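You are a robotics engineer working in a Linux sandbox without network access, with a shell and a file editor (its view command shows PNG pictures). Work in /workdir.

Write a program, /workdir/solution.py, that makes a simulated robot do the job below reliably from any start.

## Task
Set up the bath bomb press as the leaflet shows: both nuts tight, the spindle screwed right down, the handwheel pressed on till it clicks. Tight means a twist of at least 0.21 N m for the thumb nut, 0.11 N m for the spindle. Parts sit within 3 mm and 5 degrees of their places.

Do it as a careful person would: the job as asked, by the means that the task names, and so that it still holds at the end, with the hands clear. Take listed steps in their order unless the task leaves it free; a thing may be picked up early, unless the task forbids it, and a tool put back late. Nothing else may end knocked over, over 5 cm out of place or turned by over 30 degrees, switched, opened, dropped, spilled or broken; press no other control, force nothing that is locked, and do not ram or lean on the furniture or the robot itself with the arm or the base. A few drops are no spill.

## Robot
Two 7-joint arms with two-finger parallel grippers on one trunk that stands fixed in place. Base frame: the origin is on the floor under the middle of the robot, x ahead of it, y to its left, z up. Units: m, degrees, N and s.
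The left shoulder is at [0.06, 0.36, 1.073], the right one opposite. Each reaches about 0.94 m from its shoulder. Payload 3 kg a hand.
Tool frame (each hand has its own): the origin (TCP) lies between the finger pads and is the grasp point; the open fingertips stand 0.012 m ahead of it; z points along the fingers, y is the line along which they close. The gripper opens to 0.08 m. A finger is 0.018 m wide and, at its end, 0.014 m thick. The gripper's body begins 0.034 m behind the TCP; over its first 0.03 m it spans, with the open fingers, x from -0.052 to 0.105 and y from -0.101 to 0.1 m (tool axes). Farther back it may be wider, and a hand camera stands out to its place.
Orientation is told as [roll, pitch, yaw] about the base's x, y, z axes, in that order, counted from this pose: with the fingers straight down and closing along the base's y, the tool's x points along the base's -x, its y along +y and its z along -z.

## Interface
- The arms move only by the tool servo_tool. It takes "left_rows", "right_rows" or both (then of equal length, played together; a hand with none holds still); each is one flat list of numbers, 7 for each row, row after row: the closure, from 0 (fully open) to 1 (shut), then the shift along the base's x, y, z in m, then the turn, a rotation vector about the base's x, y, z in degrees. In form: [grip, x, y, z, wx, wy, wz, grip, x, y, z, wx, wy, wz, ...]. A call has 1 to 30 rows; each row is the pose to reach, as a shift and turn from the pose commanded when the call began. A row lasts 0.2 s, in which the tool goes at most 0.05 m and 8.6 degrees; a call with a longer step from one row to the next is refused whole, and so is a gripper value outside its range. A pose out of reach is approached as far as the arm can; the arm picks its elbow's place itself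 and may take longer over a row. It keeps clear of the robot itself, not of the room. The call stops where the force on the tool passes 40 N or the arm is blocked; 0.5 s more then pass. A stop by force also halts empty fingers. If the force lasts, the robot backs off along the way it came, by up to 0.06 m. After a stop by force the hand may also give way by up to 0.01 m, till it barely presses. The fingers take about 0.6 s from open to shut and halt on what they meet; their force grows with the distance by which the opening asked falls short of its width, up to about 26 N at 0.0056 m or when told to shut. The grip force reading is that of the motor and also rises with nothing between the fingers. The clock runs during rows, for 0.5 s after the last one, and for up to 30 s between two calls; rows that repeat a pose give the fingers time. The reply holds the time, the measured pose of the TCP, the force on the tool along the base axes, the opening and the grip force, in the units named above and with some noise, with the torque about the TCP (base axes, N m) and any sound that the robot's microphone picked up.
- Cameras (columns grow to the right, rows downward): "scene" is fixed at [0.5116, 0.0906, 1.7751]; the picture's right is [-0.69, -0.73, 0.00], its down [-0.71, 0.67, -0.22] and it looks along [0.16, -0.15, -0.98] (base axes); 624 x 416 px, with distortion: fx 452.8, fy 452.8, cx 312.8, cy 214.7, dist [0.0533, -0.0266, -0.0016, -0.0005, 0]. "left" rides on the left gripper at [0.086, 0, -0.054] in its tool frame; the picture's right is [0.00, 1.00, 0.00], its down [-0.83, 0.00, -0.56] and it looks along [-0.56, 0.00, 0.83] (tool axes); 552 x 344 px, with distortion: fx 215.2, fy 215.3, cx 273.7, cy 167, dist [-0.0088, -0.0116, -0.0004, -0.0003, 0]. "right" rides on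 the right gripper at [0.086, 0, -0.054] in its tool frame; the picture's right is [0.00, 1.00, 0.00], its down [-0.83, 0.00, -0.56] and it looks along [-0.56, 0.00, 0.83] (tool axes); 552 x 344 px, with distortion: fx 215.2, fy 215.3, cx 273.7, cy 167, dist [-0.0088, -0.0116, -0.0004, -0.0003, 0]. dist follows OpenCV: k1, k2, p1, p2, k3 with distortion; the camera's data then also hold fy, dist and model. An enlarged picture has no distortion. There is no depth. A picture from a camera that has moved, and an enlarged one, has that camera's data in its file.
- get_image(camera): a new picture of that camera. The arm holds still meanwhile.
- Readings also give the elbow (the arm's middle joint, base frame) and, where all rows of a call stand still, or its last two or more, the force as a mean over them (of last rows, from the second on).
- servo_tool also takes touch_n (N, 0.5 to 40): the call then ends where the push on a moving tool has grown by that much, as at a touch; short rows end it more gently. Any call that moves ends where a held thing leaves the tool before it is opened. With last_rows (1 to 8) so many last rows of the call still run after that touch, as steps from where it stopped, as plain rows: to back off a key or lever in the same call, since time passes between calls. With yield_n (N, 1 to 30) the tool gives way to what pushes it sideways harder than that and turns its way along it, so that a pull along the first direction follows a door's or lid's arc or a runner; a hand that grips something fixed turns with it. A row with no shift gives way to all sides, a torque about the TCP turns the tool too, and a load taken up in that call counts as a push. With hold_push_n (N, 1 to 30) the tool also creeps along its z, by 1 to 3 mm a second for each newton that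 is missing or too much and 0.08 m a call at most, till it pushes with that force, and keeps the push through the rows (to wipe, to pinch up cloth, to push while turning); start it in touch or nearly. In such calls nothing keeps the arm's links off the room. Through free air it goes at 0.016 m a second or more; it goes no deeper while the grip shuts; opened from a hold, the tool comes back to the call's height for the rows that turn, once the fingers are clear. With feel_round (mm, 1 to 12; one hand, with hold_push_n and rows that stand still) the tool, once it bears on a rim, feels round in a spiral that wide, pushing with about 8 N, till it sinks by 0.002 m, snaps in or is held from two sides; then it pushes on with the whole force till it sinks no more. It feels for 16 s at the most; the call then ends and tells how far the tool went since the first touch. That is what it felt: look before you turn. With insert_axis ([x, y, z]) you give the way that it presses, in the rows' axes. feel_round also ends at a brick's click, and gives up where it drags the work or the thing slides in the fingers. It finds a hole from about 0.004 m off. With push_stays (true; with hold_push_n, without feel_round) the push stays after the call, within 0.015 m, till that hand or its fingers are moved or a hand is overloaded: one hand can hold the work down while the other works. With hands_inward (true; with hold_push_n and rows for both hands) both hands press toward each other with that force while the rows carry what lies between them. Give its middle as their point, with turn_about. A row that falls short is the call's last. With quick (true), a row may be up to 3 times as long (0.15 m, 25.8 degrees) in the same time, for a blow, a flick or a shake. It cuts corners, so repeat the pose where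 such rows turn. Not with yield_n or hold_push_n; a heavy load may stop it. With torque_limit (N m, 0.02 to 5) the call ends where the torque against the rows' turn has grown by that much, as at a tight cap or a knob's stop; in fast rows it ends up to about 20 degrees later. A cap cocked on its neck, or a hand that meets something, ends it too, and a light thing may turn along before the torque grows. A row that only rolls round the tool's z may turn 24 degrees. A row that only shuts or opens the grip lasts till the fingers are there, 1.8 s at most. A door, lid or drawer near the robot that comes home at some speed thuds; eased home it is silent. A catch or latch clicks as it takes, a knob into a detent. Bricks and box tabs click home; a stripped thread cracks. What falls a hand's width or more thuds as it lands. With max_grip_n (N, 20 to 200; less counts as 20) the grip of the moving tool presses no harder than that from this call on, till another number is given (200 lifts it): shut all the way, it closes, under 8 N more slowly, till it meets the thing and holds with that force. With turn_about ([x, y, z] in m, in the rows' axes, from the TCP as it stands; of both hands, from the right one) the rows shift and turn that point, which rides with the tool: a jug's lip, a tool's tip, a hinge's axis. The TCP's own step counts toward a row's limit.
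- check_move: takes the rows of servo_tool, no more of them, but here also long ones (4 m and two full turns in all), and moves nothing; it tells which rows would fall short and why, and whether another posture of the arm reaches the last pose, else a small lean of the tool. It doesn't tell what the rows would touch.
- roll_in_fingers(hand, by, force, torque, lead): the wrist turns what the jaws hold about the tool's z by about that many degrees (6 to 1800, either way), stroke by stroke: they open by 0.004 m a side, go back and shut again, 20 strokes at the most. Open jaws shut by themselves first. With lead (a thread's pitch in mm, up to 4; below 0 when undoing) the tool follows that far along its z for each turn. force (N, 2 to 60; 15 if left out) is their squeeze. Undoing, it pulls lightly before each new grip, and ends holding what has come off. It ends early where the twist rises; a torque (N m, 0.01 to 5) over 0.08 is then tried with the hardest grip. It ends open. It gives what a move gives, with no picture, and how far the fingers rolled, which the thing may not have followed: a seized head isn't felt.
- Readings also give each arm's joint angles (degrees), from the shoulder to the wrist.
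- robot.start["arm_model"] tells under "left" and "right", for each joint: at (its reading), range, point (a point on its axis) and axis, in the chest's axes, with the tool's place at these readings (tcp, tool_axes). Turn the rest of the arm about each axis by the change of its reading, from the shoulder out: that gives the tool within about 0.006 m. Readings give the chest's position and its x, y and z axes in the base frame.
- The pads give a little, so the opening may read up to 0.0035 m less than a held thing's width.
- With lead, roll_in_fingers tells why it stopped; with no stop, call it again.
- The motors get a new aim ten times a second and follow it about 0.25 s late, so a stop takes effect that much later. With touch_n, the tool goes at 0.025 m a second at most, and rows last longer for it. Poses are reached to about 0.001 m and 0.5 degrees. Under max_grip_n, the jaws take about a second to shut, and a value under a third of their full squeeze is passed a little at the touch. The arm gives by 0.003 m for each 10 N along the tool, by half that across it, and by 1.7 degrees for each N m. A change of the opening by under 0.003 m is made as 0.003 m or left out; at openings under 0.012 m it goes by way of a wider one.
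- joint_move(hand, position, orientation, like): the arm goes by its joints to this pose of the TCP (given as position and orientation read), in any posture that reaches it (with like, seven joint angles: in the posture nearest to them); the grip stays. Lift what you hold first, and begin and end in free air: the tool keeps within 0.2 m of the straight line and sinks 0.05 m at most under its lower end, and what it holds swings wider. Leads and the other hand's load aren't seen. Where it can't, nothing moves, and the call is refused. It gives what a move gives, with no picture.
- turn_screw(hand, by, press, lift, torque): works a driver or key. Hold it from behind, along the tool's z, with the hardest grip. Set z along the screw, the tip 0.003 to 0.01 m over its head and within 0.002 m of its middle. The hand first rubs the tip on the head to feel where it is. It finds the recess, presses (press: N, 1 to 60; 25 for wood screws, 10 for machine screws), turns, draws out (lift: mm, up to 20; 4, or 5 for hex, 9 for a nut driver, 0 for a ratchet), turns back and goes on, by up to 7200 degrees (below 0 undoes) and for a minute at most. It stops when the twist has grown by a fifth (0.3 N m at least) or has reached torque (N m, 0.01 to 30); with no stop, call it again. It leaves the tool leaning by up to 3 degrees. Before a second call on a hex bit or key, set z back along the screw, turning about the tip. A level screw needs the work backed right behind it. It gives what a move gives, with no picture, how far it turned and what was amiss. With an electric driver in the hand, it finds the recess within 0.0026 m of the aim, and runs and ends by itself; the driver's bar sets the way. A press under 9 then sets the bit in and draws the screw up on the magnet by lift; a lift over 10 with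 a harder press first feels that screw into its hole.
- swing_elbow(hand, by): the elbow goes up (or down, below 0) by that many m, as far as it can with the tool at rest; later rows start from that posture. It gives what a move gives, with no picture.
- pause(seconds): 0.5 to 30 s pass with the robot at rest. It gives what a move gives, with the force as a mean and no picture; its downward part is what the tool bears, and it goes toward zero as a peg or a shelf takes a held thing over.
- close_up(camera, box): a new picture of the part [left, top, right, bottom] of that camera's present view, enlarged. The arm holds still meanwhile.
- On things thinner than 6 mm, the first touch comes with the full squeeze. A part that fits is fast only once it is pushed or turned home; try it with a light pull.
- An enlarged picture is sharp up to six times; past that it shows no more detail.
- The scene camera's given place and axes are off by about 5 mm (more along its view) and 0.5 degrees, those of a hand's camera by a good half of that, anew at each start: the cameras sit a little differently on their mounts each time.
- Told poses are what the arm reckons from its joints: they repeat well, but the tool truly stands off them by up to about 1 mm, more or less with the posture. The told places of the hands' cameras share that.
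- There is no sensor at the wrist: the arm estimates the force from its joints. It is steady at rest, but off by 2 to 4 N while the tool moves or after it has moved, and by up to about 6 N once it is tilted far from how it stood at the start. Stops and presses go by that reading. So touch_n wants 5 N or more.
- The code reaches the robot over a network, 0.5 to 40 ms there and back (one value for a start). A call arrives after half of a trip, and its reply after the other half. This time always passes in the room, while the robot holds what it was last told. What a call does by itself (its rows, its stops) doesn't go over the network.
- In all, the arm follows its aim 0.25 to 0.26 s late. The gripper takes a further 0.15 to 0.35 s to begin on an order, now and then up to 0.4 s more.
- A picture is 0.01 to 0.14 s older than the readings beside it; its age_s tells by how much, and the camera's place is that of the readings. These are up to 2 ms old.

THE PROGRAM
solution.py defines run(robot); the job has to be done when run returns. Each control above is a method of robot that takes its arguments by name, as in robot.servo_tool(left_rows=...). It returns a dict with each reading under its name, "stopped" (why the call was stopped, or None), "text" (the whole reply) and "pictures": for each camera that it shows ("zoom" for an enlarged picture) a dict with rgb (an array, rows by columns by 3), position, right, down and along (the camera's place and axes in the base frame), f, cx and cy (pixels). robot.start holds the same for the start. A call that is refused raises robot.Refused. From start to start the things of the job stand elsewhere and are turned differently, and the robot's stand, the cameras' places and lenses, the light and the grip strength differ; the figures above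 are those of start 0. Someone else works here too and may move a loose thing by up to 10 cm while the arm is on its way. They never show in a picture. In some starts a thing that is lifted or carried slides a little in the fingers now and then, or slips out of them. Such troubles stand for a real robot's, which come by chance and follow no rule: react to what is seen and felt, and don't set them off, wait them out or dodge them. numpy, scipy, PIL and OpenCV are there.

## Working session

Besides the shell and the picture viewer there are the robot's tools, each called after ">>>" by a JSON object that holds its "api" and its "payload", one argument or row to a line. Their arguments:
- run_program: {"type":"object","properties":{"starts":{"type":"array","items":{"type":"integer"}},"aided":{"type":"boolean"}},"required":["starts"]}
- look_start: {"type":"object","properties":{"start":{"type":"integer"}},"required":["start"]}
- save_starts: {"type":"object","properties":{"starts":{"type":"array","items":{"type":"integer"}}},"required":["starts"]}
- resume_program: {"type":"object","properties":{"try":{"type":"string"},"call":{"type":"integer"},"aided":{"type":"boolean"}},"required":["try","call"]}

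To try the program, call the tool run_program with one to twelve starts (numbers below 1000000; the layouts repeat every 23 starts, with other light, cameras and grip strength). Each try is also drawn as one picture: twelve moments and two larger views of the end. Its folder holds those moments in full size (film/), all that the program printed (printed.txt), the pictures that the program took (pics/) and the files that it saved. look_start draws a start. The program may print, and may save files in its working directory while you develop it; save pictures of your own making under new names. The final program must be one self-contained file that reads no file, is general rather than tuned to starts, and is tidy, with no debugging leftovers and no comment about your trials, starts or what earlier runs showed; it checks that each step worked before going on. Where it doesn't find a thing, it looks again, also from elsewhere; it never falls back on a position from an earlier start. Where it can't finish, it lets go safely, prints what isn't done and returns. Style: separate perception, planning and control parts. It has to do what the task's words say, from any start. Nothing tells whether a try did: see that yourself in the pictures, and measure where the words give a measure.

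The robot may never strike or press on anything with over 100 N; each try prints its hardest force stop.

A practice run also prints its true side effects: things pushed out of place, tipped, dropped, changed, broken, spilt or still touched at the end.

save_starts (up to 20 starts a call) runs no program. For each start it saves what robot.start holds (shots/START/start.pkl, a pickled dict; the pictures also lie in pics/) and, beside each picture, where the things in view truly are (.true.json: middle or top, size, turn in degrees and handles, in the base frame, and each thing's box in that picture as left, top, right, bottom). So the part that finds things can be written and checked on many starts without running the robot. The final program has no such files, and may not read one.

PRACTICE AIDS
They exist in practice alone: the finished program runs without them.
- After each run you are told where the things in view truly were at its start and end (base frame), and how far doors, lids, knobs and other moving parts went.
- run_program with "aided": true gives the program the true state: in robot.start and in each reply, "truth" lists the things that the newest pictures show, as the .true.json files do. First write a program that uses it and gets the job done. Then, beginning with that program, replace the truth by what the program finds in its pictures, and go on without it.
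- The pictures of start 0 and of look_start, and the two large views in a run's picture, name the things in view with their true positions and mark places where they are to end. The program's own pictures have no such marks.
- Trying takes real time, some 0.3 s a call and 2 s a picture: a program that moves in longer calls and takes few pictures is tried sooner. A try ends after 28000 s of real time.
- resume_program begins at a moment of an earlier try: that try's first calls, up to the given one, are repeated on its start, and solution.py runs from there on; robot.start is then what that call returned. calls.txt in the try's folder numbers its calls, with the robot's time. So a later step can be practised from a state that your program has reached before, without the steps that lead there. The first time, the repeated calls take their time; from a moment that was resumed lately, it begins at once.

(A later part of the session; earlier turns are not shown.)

```bash
cd /workdir; wc -l src/*.py; cat src/p1_geometry.py src/p2_models.py
```

```text
  190 src/p1_geometry.py
  165 src/p2_models.py
  486 src/p3_perception.py
  381 src/p4_planning.py
  152 src/p5_control.py
  459 src/p6_task.py
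 1833 total
"""Assembles the bath bomb press.

The parts are found by fitting their edges to pictures from the hand cameras. Grasps
and paths are planned against a model of the hands, the arms and everything found.
Each step is checked by touch and by sight before the next one begins.
"""
import copy
import functools
from collections import namedtuple

import cv2
import numpy as np
from scipy.spatial.transform import Rotation

# ======================================================================================
# Geometry: metres and degrees; a pose is a 4 x 4 matrix, or a stack of them
# ======================================================================================

MM = 0.001
X, Y, Z = np.eye(3)


def length(vector):
    return np.linalg.norm(vector, axis=-1)


def unit(vector):
    return vector / (length(vector)[..., None] + 1e-12)


def dot(a, b):
    return (a * b).sum(-1)


def heading(vector):
    return np.degrees(np.arctan2(vector[..., 1], vector[..., 0]))


def toward(angle):
    """The level unit vector with this heading."""
    angle = np.radians(angle)
    return np.stack([np.cos(angle), np.sin(angle), np.zeros_like(angle)], -1)


def angle_between(a, b):
    return np.degrees(np.arctan2(length(np.cross(a, b)), dot(a, b)))


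def swing(a, b):
    """The shortest rotation vector that takes direction a to direction b."""
    return unit(np.cross(a, b)) * angle_between(a, b)[..., None]


def shift(vector):
    vector = np.asarray(vector, float)
    pose = np.tile(np.eye(4), vector.shape[:-1] + (1, 1))
    pose[..., :3, 3] = vector
    return pose


def turn(vector):
    vector = np.asarray(vector, float)
    matrices = Rotation.from_rotvec(vector.reshape(-1, 3), degrees=True).as_matrix()
    pose = shift(np.zeros_like(vector))
    pose[..., :3, :3] = matrices.reshape(vector.shape + (3,))
    return pose


def about(axis, angle):
    return turn(np.multiply.outer(angle, axis))


def turn_in_place(pose, vector, point=None):
    point = origin(pose) if point is None else point
    return shift(point) @ turn(vector) @ shift(-point) @ pose


def turn_between(start, end):
    """The rotation vector, in base axes, from one pose's attitude to another's."""
    return Rotation.from_matrix(end[..., :3, :3] @ start[:3, :3].T).as_rotvec(degrees=True)


def origin(pose):
    return pose[..., :3, 3]


def axis_of(pose, index=2):
    return pose[..., :3, index]


def to_world(pose, points):
    if pose.ndim == 2:
        return points @ pose[:3, :3].T + pose[:3, 3]
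    return points @ np.swapaxes(pose[..., :3, :3], -1, -2) + pose[..., None, :3, 3]


def to_local(pose, points):
    return (points - pose[:3, 3]) @ pose[:3, :3]


def relative(base, pose):
    return np.linalg.inv(base) @ pose


def spaced(start, end, step):
    """The middles of equal pieces, at most a step long, between two values."""
    count = max(1, int(np.ceil(abs(end - start) / step)))
    return start + (end - start) * (np.arange(count) + 0.5) / count


def grid(*values):
    return np.stack(np.meshgrid(*values, indexing='ij'), -1).reshape(-1, len(values))


class Round:
    """A cylinder or tube along z, given in millimetres."""

    def __init__(self, radius, low, high, bore=0, x=0):
        self.radius, self.low, self.high, self.bore = np.array([radius, low, high, bore]) * MM
        self.foot = x * MM * X
        self.corners = MM * grid((x - radius, x + radius), (-radius, radius), (low, high))

    def distance(self, points):
        out = length((points - self.foot)[..., :2])
        side = np.maximum(out - self.radius, self.bore - out if self.bore else -1)
        end = np.maximum(self.low - points[..., 2], points[..., 2] - self.high)
        inside = np.minimum(np.maximum(side, end), 0)
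        return np.hypot(np.maximum(side, 0), np.maximum(end, 0)) + inside

    def hides(self, points, eye, slack):
        start, ray = points - self.foot, eye - points + 1e-9

        def within(radius):
            a, b = dot(ray[:, :2], ray[:, :2]), dot(start[:, :2], ray[:, :2])
            root = np.sqrt(np.maximum(b * b - a * (dot(start[:, :2], start[:, :2]) - radius ** 2), 0))
            return (-b - root) / a, (-b + root) / a

        ends = (np.array([[self.low + slack], [self.high - slack]]) - start[:, 2]) / ray[:, 2]
        enter, leave = within(self.radius - slack)
        enter = np.maximum(np.maximum(enter, ends.min(0)), 0)
        leave = np.minimum(np.minimum(leave, ends.max(0)), 1)
        if not self.bore:
            return enter < leave
        into_bore, out_of_bore = within(self.bore + slack)
        return (enter < leave) & ((enter < into_bore) | (leave > out_of_bore))

    def skin(self, step):
        """Points on the outer surface, and their normals."""
        rings = [(self.radius, z, 0) for z in (self.low, *spaced(self.low, self.high, step), self.high)]
        for radius in spaced(self.bore, self.radius, step):
            rings += [(radius, self.low, -1), (radius, self.high, 1)]
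        points, normals = [], []
        for radius, z, face in rings:
            out = toward(spaced(0, 360, min(60, np.degrees(step / radius))))
            points.append(self.foot + radius * out + z * Z)
            normals.append(np.tile(face * Z, (len(out), 1)) if face else out)
        return np.vstack(points), np.vstack(normals)


class Block:
    """The solid between two level rectangles (x0, x1, y0, y1), given in millimetres."""

    def __init__(self, low, high, bottom, top=None):
        corners = MM * np.array([[(x0, y0, z), (x1, y0, z), (x1, y1, z), (x0, y1, z)]
                                 for z, (x0, x1, y0, y1) in ((low, bottom), (high, top or bottom))])
        sides = [[corners[0, k - 1], corners[0, k], corners[1, k], corners[1, k - 1]] for k in range(4)]
        self.corners = corners.reshape(-1, 3)
        self.faces = np.array(sides + [corners[0, ::-1], corners[1]])
        self.normals = unit(np.cross(self.faces[:, 2] - self.faces[:, 0], self.faces[:, 3] - self.faces[:, 1]))
        self.levels = dot(self.normals, self.faces[:, 0])

    def distance(self, points):
        return (points @ self.normals.T - self.levels).max(-1)

    def hides(self, points, eye, slack):
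        rate = (eye - points) @ self.normals.T + 1e-12
        crossing = (self.levels - slack - points @ self.normals.T) / rate
        enter = np.where(rate < 0, crossing, 0).max(1)
        return np.maximum(enter, 0) < np.minimum(np.where(rate > 0, crossing, 1).min(1), 1)

    def skin(self, step):
        points, normals = [], []
        for (a, b, c, d), normal in zip(self.faces, self.normals):
            counts = 1 + np.ceil(np.array([length(b - a), length(d - a)]) / step).astype(int)
            u, v = grid(*(np.linspace(0, 1, count) for count in counts)).T[..., None]
            points.append((a + u * (b - a)) * (1 - v) + (d + u * (c - d)) * v)
            normals.append(np.tile(normal, (len(u), 1)))
        return np.vstack(points), np.vstack(normals)


# ======================================================================================
# Models: solids and edges of the parts, in millimetres from the middle of their base
# ======================================================================================

TABLE = 0.74
WORK_AREA = (0.50, 1.02, -0.75, 0.75)


def circle(radius, z, face=1, wall=1, x=0, lobes=(0, 0), step=2.5):
    """An edge as points, tangents and the normals of the two faces that meet there."""
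    angle = spaced(0, 360, min(30, np.degrees(step / radius)))
    out, along = toward(angle), toward(angle + 90)
    count, depth = lobes
    phase = np.radians(count * angle)[:, None]
    tangents = unit(radius * along - depth * count * np.sin(phase) * out)
    points = x * X + (radius + depth * np.cos(phase)) * out + z * Z
    return np.stack([points * MM, tangents, np.tile(face * Z, (len(out), 1)), wall * np.cross(tangents, Z)], 1)


def line(start, end, first, second, step):
    start, end = np.array(start, float), np.array(end, float)
    along = unit(end - start)
    return np.array([[(start + s * along) * MM, along, first, second] for s in spaced(0, length(end - start), step)])


def rectangle(half_x, half_y, z, face=1, x=0, step=5):
    corners = np.array([(-1, -1, 1), (1, -1, 1), (1, 1, 1), (-1, 1, 1)]) * (half_x, half_y, z) + x * X
    return np.vstack([line(corners[k - 1], corners[k], face * Z, np.cross(unit(corners[k] - corners[k - 1]), Z), step)
                      for k in range(4)])


def flank(radius, low, high, x=0, step=2.5):
    """The outline of a cylinder's side, as rows of a point on the axis and the radius."""
    return MM * np.array([(x, 0, z, radius) for z in spaced(low, high, step)])


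class Shape:
    """What a kind of thing looks like and how much room it takes.

    tilts: the leans at which it may be found; None for things that always lie flat.
    period: the turn about z after which it looks the same; 0 for round things.
    dull: only its outline shows, not its creases.
    grain: ridges that help to spot it, though their exact places aren't known.
    """

    def __init__(self, name, solids, edges=(), flanks=(), colour=None, tilts=None, period=0, dull=False, grain=()):
        self.name, self.solids, self.colour = name, solids, colour
        self.tilts, self.period, self.dull = tilts, period, dull
        self.edges = np.vstack([np.zeros((0, 4, 3)), *edges])
        self.flanks = np.vstack([np.zeros((0, 4)), *flanks])
        every = max(1, (len(self.edges) + 2 * len(self.flanks)) // 80)
        self.rough = np.vstack([self.edges[::every], *grain]), self.flanks[::every]
        corners = np.vstack([solid.skin(0.05)[0] for solid in solids])
        self.centre = (corners.min(0) + corners.max(0)) / 2
        self.radius = length(corners - self.centre).max()
        self.skin = np.vstack([solid.skin(max(6 * MM, self.radius / 10))[0] for solid in solids])
        self.body = solids[0].skin(self.radius / 3)

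    def distance(self, points):
        return np.min([solid.distance(points) for solid in self.solids], 0)

    def outline(self, eyes, rough=False):
        """For each eye: the edge points, their tangents, and which of them face it."""
        edges, flanks = self.rough if rough else (self.edges, self.flanks)
        points, tangents, first, second = np.moveaxis(edges, 1, 0)
        facing = [eyes @ normals.T > dot(normals, points) for normals in (first, second)]
        facing = facing[0] ^ facing[1] if self.dull else facing[0] | facing[1]
        middles, radii = flanks[:, :3], flanks[:, 3:]
        level = (eyes[:, None] - middles) * (1, 1, 0)
        cosine = np.minimum(radii / (length(level)[..., None] + 1e-9), 1)
        near = middles + radii * cosine * unit(level)
        aside = radii * np.sqrt(1 - cosine ** 2) * np.cross(Z, unit(level))
        points = np.concatenate([np.broadcast_to(points, (len(eyes), *points.shape)), near + aside, near - aside], 1)
        tangents = np.vstack([tangents, np.tile(Z, (2 * len(middles), 1))])
        return points, tangents, np.hstack([facing, np.ones((len(eyes), 2 * len(middles)), bool)])


class Thing:
    """A shape at a pose."""

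    def __init__(self, shape, pose):
        self.shape, self.pose = shape, pose

    @property
    def centre(self):
        return to_world(self.pose, self.shape.centre)

    def distance(self, points):
        return self.shape.distance(to_local(self.pose, points))

    def hides(self, points, eye):
        points, eye = to_local(self.pose, points), to_local(self.pose, eye)
        ray = unit(eye - points)
        close = length(np.cross(self.shape.centre - points, ray)) < self.shape.radius
        hidden = np.zeros(len(points), bool)
        if close.any():
            hidden[close] = np.any([solid.hides(points[close], eye, 0.5 * MM) for solid in self.shape.solids], 0)
        return hidden


POSTS = (-72, 72)
STAND = Shape(
    'stand',
    [Block(0, 12.3, (-100, 100, -55, 55)), Round(31.5, 12.3, 19.4, bore=26),
     *(Round(7, 12.3, 135, x=x) for x in POSTS), *(Round(4, 135, 164.5, x=x) for x in POSTS)],
    [rectangle(100, 55, 12.3), circle(31.5, 19.3), circle(26, 19.3, wall=-1),
     *(circle(radius, z, x=x, step=2) for x in POSTS for radius, z in ((7, 135), (3, 165)))],
    [*(flank(7, 45, 135, x, step=4) for x in POSTS), *(flank(4, 136, 163, x, step=2) for x in POSTS)],
    colour='teal', period=180)
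CUP = Shape(
    'cup', [Round(25.5, 0, 31, bore=23), Round(23, 0, 5)],
    [circle(25.5, 0, face=-1), circle(25.3, 31.3), circle(23, 32, wall=-1)], [flank(25.5, 1, 30)],
    colour='pink', tilts=(0, 20, 90, 180))
SLEEVE = Shape(
    'sleeve', [Round(29.5, 0, 57, bore=26)],
    [circle(29.5, 0, face=-1), circle(29.4, 57.5), circle(26, 56.7, wall=-1)], [flank(29.5, 1, 56, step=4)],
    tilts=(0, 18, 90))
PLUNGER = Shape(
    'plunger', [Round(25.5, 0, 31.5), Round(11, 31.5, 72.5)],
    [circle(25.5, 0, face=-1), circle(25.5, 31.5), circle(10.4, 73, step=2)], [flank(25.5, 1, 30), flank(11, 33, 71)],
    colour='purple', tilts=(0, 18, 90))
CROSSBAR = Shape(
    'crossbar', [Block(0, 12, (-87, 87, -15, 15)), Round(11.8, 12, 16.4, bore=6.2)],
    [rectangle(87, 15, 12), rectangle(87, 15, 0, face=-1), circle(11.8, 16.2, step=2), circle(6.2, 16.8, wall=-1, step=2),
     *(circle(4.5, 12, wall=-1, x=x, step=2) for x in POSTS)],
    colour='teal', tilts=(0,), period=180)
NUT = Shape(
    'thumb nut', [Round(14.6, 5.5, 15, bore=4.2), Round(8.5, 0, 5.5, bore=4.2)],
    [circle(14.6, 15), circle(14.6, 5.5, face=-1), circle(4.3, 15, wall=-1, step=1.5), circle(8.5, 0, face=-1)],
    [flank(14.6, 6, 14.5)], colour='brass', tilts=(0, 25, 55, 180))
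SPINDLE = Shape(
    'spindle', [Round(13.8, 36, 52), Round(5.7, 0.5, 36), Round(5, 52, 63.5)],
    [circle(13.8, 36, face=-1), circle(13.8, 52), circle(4.4, 64), circle(4.4, 0, face=-1)],
    [flank(5.5, 1, 35, step=2), flank(13.8, 36, 52, step=2), flank(5, 52, 63, step=2)], tilts=(90,),
    grain=[*(line(13.8 * out + 39 * Z, 13.8 * out + 49 * Z, out, out, 5) for out in toward(np.arange(0, 360, 30))),
           *(circle(5, z, face=0)[::2] for z in range(4, 34, 4))])
WHEEL = Shape(
    'handwheel', [Round(25.5, 14.5, 25.3), Round(11.5, 0, 14.5)],
    [circle(25.5, 25.3, lobes=(8, 1.3)), circle(25.5, 14.5, face=-1, lobes=(8, 1.3)), circle(11.5, 0, face=-1)],
    [flank(26, 15, 25), flank(11.5, 0, 14)], colour='black', tilts=(0, 20, 180), period=45, dull=True)
BOARD = Shape(
    'board', [Block(0, 10, (-115, 115, -120, 120))], [rectangle(115, 120, 9.5, step=8)], colour='wood', period=180)
RAILS = Shape('rails', [Block(10, 20, (x - 4, x + 4, -26, 26)) for x in (-45, 45)])
RAIL_HEIGHT = 0.010
HOLDER = Shape('holder', [Round(13.5, 10, 50)], [circle(13.5, 50), circle(6.5, 50, wall=-1)], colour='wood')
HOLDER_ON_BOARD = shift([-0.055, 0.080, 0])
PLATES = (BOARD.solids[0], STAND.solids[0])
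LEAFLET = Shape(
    'leaflet', [Block(0, 265, (-210, 210, -96, 96), (-210, 210, -2, 2))],
    [line((-210, -96, 2), (210, -96, 2), Z, -Y, 10),
     *(line((x, -96, 2), (x, -30, 184), Z, -Y, 10) for x in (-210, 210))], period=360)
TABLE_EDGE = Shape('table edge', [Block(-30, 0, (0, 30, -500, 500))], [line((0, -500, 0), (0, 500, 0), Z, -X, 12)])
WALL = Shape('wall', [Block(0, 800, (-600, 700, -100, 0))], [line((30, 0, 0), (650, 0, 0), Z, Y, 12)])

FINGER = Shape('finger', [Block(-8, 12.5, (-9, 9, 0, 15), (-9, 9, 0, 14)),
                          Block(-34, -8, (-10.5, 10.5, 11, 27), (-9, 9, 0, 15))])
PALM = Shape('palm', [Block(-100, -34, (-32, 32, -101, 101), (-20, 20, -101, 101)),
                      Block(-78, -34, (66, 106, -20, 20)), Block(-112, -78, (20, 70, -15, 15), (55, 100, -15, 15)),
                      Block(-82, -38, (-52, -25, -16, 16)), Round(46, -160, -100), Block(-150, -115, (-25, 25, 40, 85))])


def fingers(tool, opening):
    return [Thing(FINGER, tool @ about(Z, side) @ shift(opening / 2 * Y)) for side in (0, 180)]
```

```bash
cd /workdir; cat src/p6_task.py
```

```text
# ======================================================================================
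# The job
# ======================================================================================

# Heights are those of the part's underside over the table: where it meets its guide,
# where it comes to rest when let go, and where it ends up.
Step = namedtuple('Step', 'name shape guide along entry rest seat lead torque', defaults=(None, None))
STEPS = [
    Step('cup in the ring', CUP, STAND, 0, 20, 14, 14),
    Step('sleeve over the cup', SLEEVE, CUP, 0, 46, 20, 20),
    Step('plunger in the sleeve', PLUNGER, SLEEVE, 0, 77, 46, 46),
    Step('crossbar on the posts', CROSSBAR, STAND, 0, 165, 135, 135),
    Step('first thumb nut tight', NUT, STAND, POSTS[0], 165, 154.5, 147, 1.25, 0.21),
    Step('second thumb nut tight', NUT, STAND, POSTS[1], 165, 154.5, 147, 1.25, 0.21),
    Step('spindle screwed down', SPINDLE, CROSSBAR, 0, 152, 130, 120, 1.75, 0.11),
    Step('handwheel pressed on', WHEEL, SPINDLE, 0, 184, 174, 173),
]
SCREW_GRIPS = {NUT: 0.0155, SPINDLE: 0.051}
TORQUE_MARGINS = (0.13, 0.09, 0.06)
ATTEMPTS = 6
AWKWARD = 3.5


class Job:
    def __init__(self, robot):
        self.robot, self.scene = robot, Scene()
        self.arms = {hand: Arm(robot, hand) for hand in SIDES}
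        self.last_seen = {}
        self.board_slide = None

    # ---- Moving and looking ----

    def park(self, arm):
        if not arm.parked:
            arm.travel(parking(arm.hand), self.scene.things)

    def use(self, hand):
        """This arm, once the other is out of its way."""
        for arm in self.arms.values():
            if arm.hand != hand:
                self.park(arm)
        return self.arms[hand]

    def hands(self):
        """Both hands, the one at work first."""
        return sorted(SIDES, key=lambda hand: self.arms[hand].parked)

    def views_of(self, thing, distance=0.17, count=2, margin=0.025, hand=None):
        """Pictures of a thing from different sides, with the hand that is at work if it is near enough."""
        far = {name: length(thing.centre - SHOULDERS[name]) + 0.08 * arm.parked for name, arm in self.arms.items()}
        arm = self.use(hand or min(far, key=far.get))
        arm.set_opening(max(arm.opening, 0.06))
        views = []
        for tool in viewpoints(arm.hand, thing, self.scene.things, distance, arm.tool, count):
            arm.travel(tool, self.scene.things)
            views.append(arm.look(thing.centre, thing.shape.radius + margin))
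        return views

    def overview(self, spot):
        return self.views_of(Thing(BOARD, shift([spot[0], spot[1], TABLE])), distance=0.36, count=3, margin=0.02)

    # ---- Finding things ----

    def survey(self):
        """Finds the stand, the boards and the parts, and calibrates both cameras on them."""
        scene = self.scene = Scene()
        views = []
        for hand, side in SIDES.items():
            arm = self.use(hand)
            arm.set_opening(FULL_OPENING)
            own = []
            for x, y, yaw in ((0.53, 0.25, 0), (0.64, 0.35, -12), (0.66, 0.10, 0)):
                arm.travel(upright(np.array([x, side * y, 1.12]), side * yaw), [])
                own.append(arm.look())
            arm.camera.balance(own)
            views += own
        stand = scene.stand = scene.add(find(STAND, views, scene.things) or self.search(STAND))
        boards = [board for board in (scene.add(find(BOARD, views, scene.things)) for _ in range(2)) if board]
        scene.add(find(LEAFLET, views, scene.things, (0.9, 1.25, -0.45, 0.45)))
        bare = [view.without(scene.things) for view in views]
        scene.edge = find_table_edge(bare, min(thing.centre[0] for thing in (stand, *boards)) - 0.1)
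        wall = scene.add(find_wall(bare, scene.edge))
        for arm in self.arms.values():
            arm.wall = origin(wall.pose)[1]
        close, overviews = [], {}
        for hand in reversed(SIDES):
            close += self.views_of(stand, distance=0.2, count=4, margin=0, hand=hand)
            overviews.update({board: self.overview(board.centre) for board in boards if nearer_hand(board.centre) == hand})
        cameras = [arm.camera for arm in self.arms.values()]
        refine([stand], close, scene.things, FLAT, (6, 4, 3, 2, 1.5, 1, 0.7, 0.7), cameras=cameras)
        for board in boards:
            refit(board, overviews[board], scene.things, FLAT, 8 * MM, (0, 90))
        scene.things += find_fixtures(boards, sum(overviews.values(), [])) if boards else []
        for shape in (CUP, PLUNGER, CROSSBAR, NUT, NUT, WHEEL, SLEEVE, SPINDLE):
            with_rails = shape not in (CUP, SLEEVE, PLUNGER)
            for board in sorted(boards, key=lambda board: any(rider.shape is RAILS for rider in scene.riders(board)) != with_rails):
                if scene.add(find(shape, overviews[board], scene.things, around(board.centre, 0.24))):
                    break

    def search(self, shape):
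        """Looks for a thing where it was last seen, and then all over the table."""
        spots = list(grid((0.66, 0.86), (0, 0.22, -0.22, 0.44, -0.44), [TABLE]))
        if shape in self.last_seen:
            last = self.last_seen[shape]
            spots = [last, *sorted(spots, key=lambda spot: length(spot - last))]
        for spot in spots:
            views = self.overview(spot)
            thing = views and find(shape, views, self.scene.things, around(spot, 0.2))
            if thing and (shape is STAND or self.inspect(self.scene.add(thing))):
                return thing
        raise Trouble(f'the {shape.name} is nowhere to be seen')

    def inspect(self, part):
        """Measures a loose part from close by and returns the views; forgets it if it is gone."""
        views = self.views_of(part)
        found = views and find(part.shape, views, self.scene.others(part), around(part.centre, 0.04), part.pose)
        if not found:
            self.lose(part)
            return None
        part.pose, part.views = found.pose, views
        return views

    def lose(self, part):
        self.last_seen[part.shape] = part.centre
        self.scene.forget(part)

    def locate(self, shape):
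        """A loose part of this shape, freshly measured; of two, the one that lies more in the open."""
        def openness(part):
            return nearest(part.centre[None], self.scene.others(part), 0.05)

        for part in sorted(self.scene.loose(shape), key=openness, reverse=True)[:1]:
            if self.inspect(part):
                return part
        return self.search(shape)

    def find_stand(self):
        """Measures the stand again, wherever it went, and reopens the steps whose parts have left it."""
        scene, stand = self.scene, self.scene.stand
        before, views = stand.pose, self.views_of(stand, distance=0.22, margin=0.01)
        if not refit(stand, views, scene.things, FLAT, 8 * MM, (0, -6, 6)) or match(stand, views, scene.things).edges < 0.6:
            views = self.overview(stand.centre)
            found = find(STAND, views, [thing for thing in scene.others(stand) if thing not in scene.fitted])
            if not found:
                raise Trouble('the stand is not where it was')
            stand.pose = min(found.pose @ about(Z, [0, 180]), key=lambda pose: length(turn_between(before, pose)))
        scene.carry(scene.fitted, stand.pose @ np.linalg.inv(before))
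        gone = [absent(match(part, views, scene.things, 2)) for part in scene.fitted]
        if any(gone):
            del scene.fitted[gone.index(True):]

    # ---- Making room ----

    def drag(self, handle, slide, moving):
        """Slides the stand by the wall of its ring, or a board by its holder; tells whether there was a way."""
        plan = plan_drag(handle, slide, self.scene.things, moving)
        if plan is None:
            return False
        hand, tool, opening = plan
        arm = self.use(hand)
        arm.set_opening(opening)
        arm.travel(tool @ shift(-0.02 * Z), self.scene.things)
        if not refit(handle, [arm.look(origin(tool), 0.07)], self.scene.things, GUIDE):
            raise Trouble(f'the {handle.shape.name} is not where it was')
        if arm.creep(tool):
            raise Trouble(f'the fingers met something above the {handle.shape.name}')
        if handle.shape is STAND:
            arm.creep(shift(-(RING_HOVER + 4 * MM) * Z) @ tool)
            arm.nudge(1.5 * MM * Z)
        arm.set_opening(0)
        start = arm.tool
        if arm.opening > 4 * MM:
            arm.play(shift(MM * Z) @ leg(hand, start, shift(slide + MM * Z) @ start, 5 * MM), touch_n=25)
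            self.scene.carry(moving, shift((origin(arm.tool) - origin(start)) * (1, 1, 0)))
        arm.set_opening(opening)
        arm.nudge(-APPROACH * axis_of(arm.tool))
        return True

    def bring_stand_near(self):
        """Screwing needs the hand straight over the work, so the stand has to be within that reach."""
        scene = self.scene
        hand = nearer_hand(np.mean([thing.centre for thing in scene.loose(NUT) + scene.loose(SPINDLE) or [scene.stand]], 0))
        for tolerance in (0.008, 0.012, 0.012, 0.012):
            slide = stand_slide(scene.stand, scene.things, scene.edge, hand)
            if length(slide) < tolerance or not self.drag(scene.stand, slide, [scene.stand]):
                return
            self.find_stand()

    def slide_board(self, slide=None):
        """Slides the board with the holder, by default toward the robot; tells whether it moved."""
        scene = self.scene
        for holder in scene.loose(HOLDER):
            board = min(scene.loose(BOARD), key=lambda board: length(board.centre - holder.centre))
            slide = board_slide(board, scene.things, scene.edge) if slide is None else slide
            if length(slide) > 0.01 and self.drag(holder, slide, [board, *scene.riders(board)]):
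                before = board.pose
                if refit(board, self.overview(board.centre), scene.things, FLAT, 8 * MM):
                    scene.carry([holder, *scene.loose(RAILS)], board.pose @ np.linalg.inv(before))
                self.board_slide = slide
                return True
        return False

    # ---- Handling parts ----

    def goal(self, step, height, guide=None):
        """The pose on the press, at a height in mm, that a step's part is to take."""
        guide = guide or self.scene.stand
        point = to_world(guide.pose, step.along * MM * X)
        return shift([point[0], point[1], TABLE + height * MM]) @ about(Z, heading(axis_of(self.scene.stand.pose, 0)))

    def pick(self, part, move):
        """Grasps a part and lifts it clear, after a last look from just above it."""
        arm, before = self.use(move.hand), part.pose
        arm.set_opening(move.opening)
        arm.travel(move.pick @ shift(-APPROACH * Z), self.scene.things)
        view = arm.look(part.centre, part.shape.radius + 0.02)
        refine([part], [*part.views, view], self.scene.things, LOOSE, (1.5, 1, 0.7))
        if absent(match(part, [view], self.scene.things)):
            raise Trouble(f'the {part.shape.name} has been moved')
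        tool = part.pose @ relative(before, move.pick)
        if arm.creep(tool) and length(origin(tool) - origin(arm.tool)) > 3 * MM:
            raise Trouble(f'the fingers met something beside the {part.shape.name}')
        arm.take(part, move.width)
        self.lose(part)
        arm.nudge(0.05 * Z)
        self.measure_grip(arm)
        return arm

    def measure_grip(self, arm):
        """Sees how the part sits in the fingers; returns the picture."""
        view = arm.look(arm.part.centre - 0.01 * Z, arm.held.shape.radius + 0.02)
        pose = gauge(arm.held, view, self.scene.things)
        if pose is not None:
            arm.held.pose = pose
        return view

    def let_go(self, arm, opening):
        """Opens the fingers and backs away; returns the part where it was left."""
        part = self.scene.add(arm.part)
        arm.release(opening)
        arm.nudge(-APPROACH * axis_of(arm.tool), 0.008)
        return part

    def put_down(self, arm, opening, targets):
        """Sets the held part down at the first of these resting poses that the hand can reach, or else where it is."""
        for target in targets:
            tool = plan_placing(arm.hand, arm.held, opening, target, self.scene.things)
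            if tool is not None:
                arm.travel(shift(0.025 * Z) @ tool, self.scene.things)
                break
        for floor in (TABLE + 0.01, TABLE):
            lowest = to_world(arm.part.pose, arm.held.shape.skin)[:, 2].min()
            if arm.creep(shift((floor - 4 * MM - lowest) * Z) @ arm.tool, touch=7):
                break
        return self.let_go(arm, opening)

    def insert(self, arm, step, opening):
        """Lowers the held part onto its guide, steering by a picture that shows both."""
        things = self.scene.things
        guide = next(thing for thing in (self.scene.stand, *self.scene.fitted) if thing.shape is step.guide)
        tool = plan_placing(arm.hand, arm.held, opening, self.goal(step, step.rest, guide), things)
        if tool is None:
            raise Trouble(f'the {step.shape.name} cannot be fitted as it is held')
        arm.travel(shift((step.entry + 15 - step.rest) * MM * Z) @ tool, things)

        def aim(height):
            return aligned(arm.part, self.goal(step, height, seen)) @ np.linalg.inv(arm.held.pose)

        def depth():
            return step.entry - (origin(arm.part.pose)[2] - TABLE) / MM

        enough = step.entry - step.rest - 2.5
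        for _ in range(3):
            view = self.measure_grip(arm)
            seen, others = Thing(guide.shape, guide.pose), [arm.part, *self.scene.others(guide)]
            refine([seen], [view], others, GUIDE, (2, 1.5, 1, 0.7, 0.5))
            if absent(match(seen, [view], others)):
                raise Trouble('the press is not where it was')
            arm.settle(aim(step.entry + 5))
            arm.creep(aim(step.rest - 3), touch=8)
            if depth() < enough:
                arm.push_down(10, feel_round=3)
            if depth() > (min(enough, 4) if step.lead else enough):
                return self.let_go(arm, opening)
            arm.nudge((depth() + 15) * MM * Z, 5 * MM)
        raise Trouble(f'the {step.shape.name} would not go in')

    def bring(self, step):
        """Takes a step's part to its place on the press, by way of rests where need be."""
        for _ in range(5):
            part = self.locate(step.shape)
            move = plan_move(part, self.goal(step, step.rest), self.scene.things)
            awkward = move is None or move.cost > AWKWARD and not move.final
            on_board = any(length(part.centre - rails.centre) < 0.17 for rails in self.scene.loose(RAILS))
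            if awkward and on_board and self.board_slide is None and self.slide_board():
                continue
            if move is None:
                raise Trouble(f'there is no way to take the {step.shape.name}')
            arm = self.pick(part, move)
            if move.final:
                return self.insert(arm, step, move.opening)
            self.put_down(arm, move.opening, [move.target, *resting_poses(step.shape, self.scene.things)])
        raise Trouble(f'the {step.shape.name} keeps landing badly')

    def sits(self, part, step, highest, slant):
        """Whether a part is seen on its guide, no higher than this (mm) and no more slanted."""
        if not refit(part, self.views_of(part), self.scene.things, LOOSE):
            return False
        aside, above, angle = misfit(part, self.goal(step, step.seat))
        return aside < 5 * MM and -3 * MM < above < (highest - step.seat) * MM and angle < slant

    def stand_over(self, point, opening, part):
        """Brings a hand straight over a point of a part; returns the arm and its pose at that point."""
        plan = plan_overhead(point, opening, self.scene.others(part), self.hands())
        if plan is None:
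            raise Trouble(f'no hand can stand over the {part.shape.name}')
        arm, tool = self.use(plan[0]), plan[1]
        arm.set_opening(opening)
        arm.travel(shift(0.025 * Z) @ tool, self.scene.things)
        return arm, tool

    def tighten(self, part, step):
        """Screws a part down till it stands still under more than the step's torque.

        Where the fingers slide on a part that is down, a smaller margin is tried.
        """
        def height():
            return max(step.seat, (origin(part.pose)[2] - TABLE) / MM)

        def grip_point():
            return origin(self.goal(step, height())) + SCREW_GRIPS[step.shape] * Z

        arm, tool = self.stand_over(grip_point(), PINCHES[step.shape][0][2] * MM + 0.012, part)
        margins, stops, rounds_down = list(TORQUE_MARGINS), 0, 0
        for _ in range(9):
            view = arm.look(part.centre, part.shape.radius + 0.01)
            refine([part], [view], self.scene.things, ON_THREAD, (2, 1.5, 1, 0.7))
            if absent(match(part, [view], self.scene.things)):
                raise Trouble(f'the {step.shape.name} is not where it was')
            tool = shift(grip_point() - origin(tool)) @ tool
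            if origin(arm.tool)[2] > origin(tool)[2] + 5 * MM and arm.creep(shift(MM * Z) @ tool):
                raise Trouble(f'the fingers met something beside the {step.shape.name}')
            arm.settle(tool)
            down = height() < step.seat + 0.8
            tight, turned = arm.screw(360 if down else 720, step.lead, step.torque + margins[0])
            part.pose = shift(-min(turned / 360 * step.lead, height() - step.seat) * MM * Z) @ part.pose
            stops = stops + 1 if tight else 0
            if stops >= (1 if down and turned < 45 else 2):
                arm.nudge(APPROACH * Z, 0.008)
                return
            rounds_down += down and not tight
            if rounds_down > 1 and not tight and len(margins) > 1:
                margins.pop(0)
        raise Trouble(f'the {step.shape.name} does not get tight')

    def press_home(self, part):
        """Presses on the handwheel with shut fingers till it clicks."""
        arm, tool = self.stand_over(origin(part.pose) + (WHEEL.solids[0].high + 0.0125) * Z, 0, part)
        arm.creep(shift(-6 * MM * Z) @ tool)
        for force in (18, 26, 30):
            if not self.clicked():
                arm.push_down(force)
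        arm.nudge(APPROACH * Z, 0.008)
        if not self.clicked():
            raise Trouble('the handwheel did not click')

    def clicked(self):
        return any(sound in arm.heard for arm in self.arms.values() for sound in ('snap', 'click'))

    # ---- The steps ----

    def placed(self, step):
        """The step's part, if it is on its guide already, as after a fall or a halt."""
        goal = self.goal(step, step.rest)
        part = next((part for part in self.scene.loose(step.shape) if misfit(part, goal)[0] < 6 * MM), None)
        if part:
            return part if self.sits(part, step, step.entry - 1, 12) else None
        if length((self.last_seen.get(step.shape, X) - origin(goal))[:2]) < 0.03:
            part = Thing(step.shape, goal)
            return self.scene.add(part) if self.sits(part, step, step.entry - 1, 12) else None
        return None

    def carry_out(self, step):
        part = self.placed(step)
        if part is None:
            if step.shape is WHEEL:
                for arm in self.arms.values():
                    arm.heard = ''
            part = self.bring(step)
            if not self.sits(part, step, step.entry - 1, 12):
                raise Trouble(f'the {step.shape.name} is not on its guide')
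        if step.lead:
            self.tighten(part, step)
        elif step.shape is WHEEL:
            self.press_home(part)
        if step.rest != step.seat and not self.sits(part, step, step.seat + 2.5, 7):
            raise Trouble(f'the {step.shape.name} is not right down')
        self.scene.fitted.append(part)

    def next_step(self):
        if self.remaining:
            self.carry_out(self.remaining[0])
        if not self.remaining:
            self.find_stand()

    @property
    def remaining(self):
        return STEPS[len(self.scene.fitted):]

    def recover(self):
        """Frees the hands after trouble, and sees where the press is now."""
        for arm in self.arms.values():
            arm.read(self.robot.pause(seconds=1))
            if arm.held and arm.empty:
                arm.dropped, arm.held = arm.part, None
            if arm.dropped:
                self.last_seen[arm.dropped.shape], arm.dropped = arm.dropped.centre, None
            if arm.held:
                arm.nudge(0.03 * Z)
                self.put_down(arm, min(arm.opening + 0.012, FULL_OPENING), resting_poses(arm.held.shape, self.scene.things))
            elif origin(arm.tool)[2] < 1.0:
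                arm.nudge(-0.03 * axis_of(arm.tool))
        if self.scene.stand:
            self.find_stand()

    def attempt(self, action, *arguments):
        """Runs an action till it succeeds; tells whether it did."""
        for number in range(ATTEMPTS):
            try:
                if number:
                    self.recover()
                action(*arguments)
                return True
            except (Trouble, self.robot.Refused) as trouble:
                print(f'Trouble: {trouble}.')
        return False

    def tidy_up(self):
        if any(arm.held for arm in self.arms.values()):
            self.recover()
        if self.board_slide is not None and self.slide_board(-self.board_slide):
            self.board_slide = None
        for arm in self.arms.values():
            self.park(arm)

    def run(self):
        if self.attempt(self.survey) and self.attempt(self.bring_stand_near):
            for _ in range(2 * len(STEPS)):
                if not self.remaining or not self.attempt(self.next_step):
                    break
        self.attempt(self.tidy_up)
        if self.remaining:
            print('Not done: ' + ', '.join(step.name for step in self.remaining) + '.')
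        else:
            print('The press is set up.')


def run(robot):
    Job(robot).run()
```

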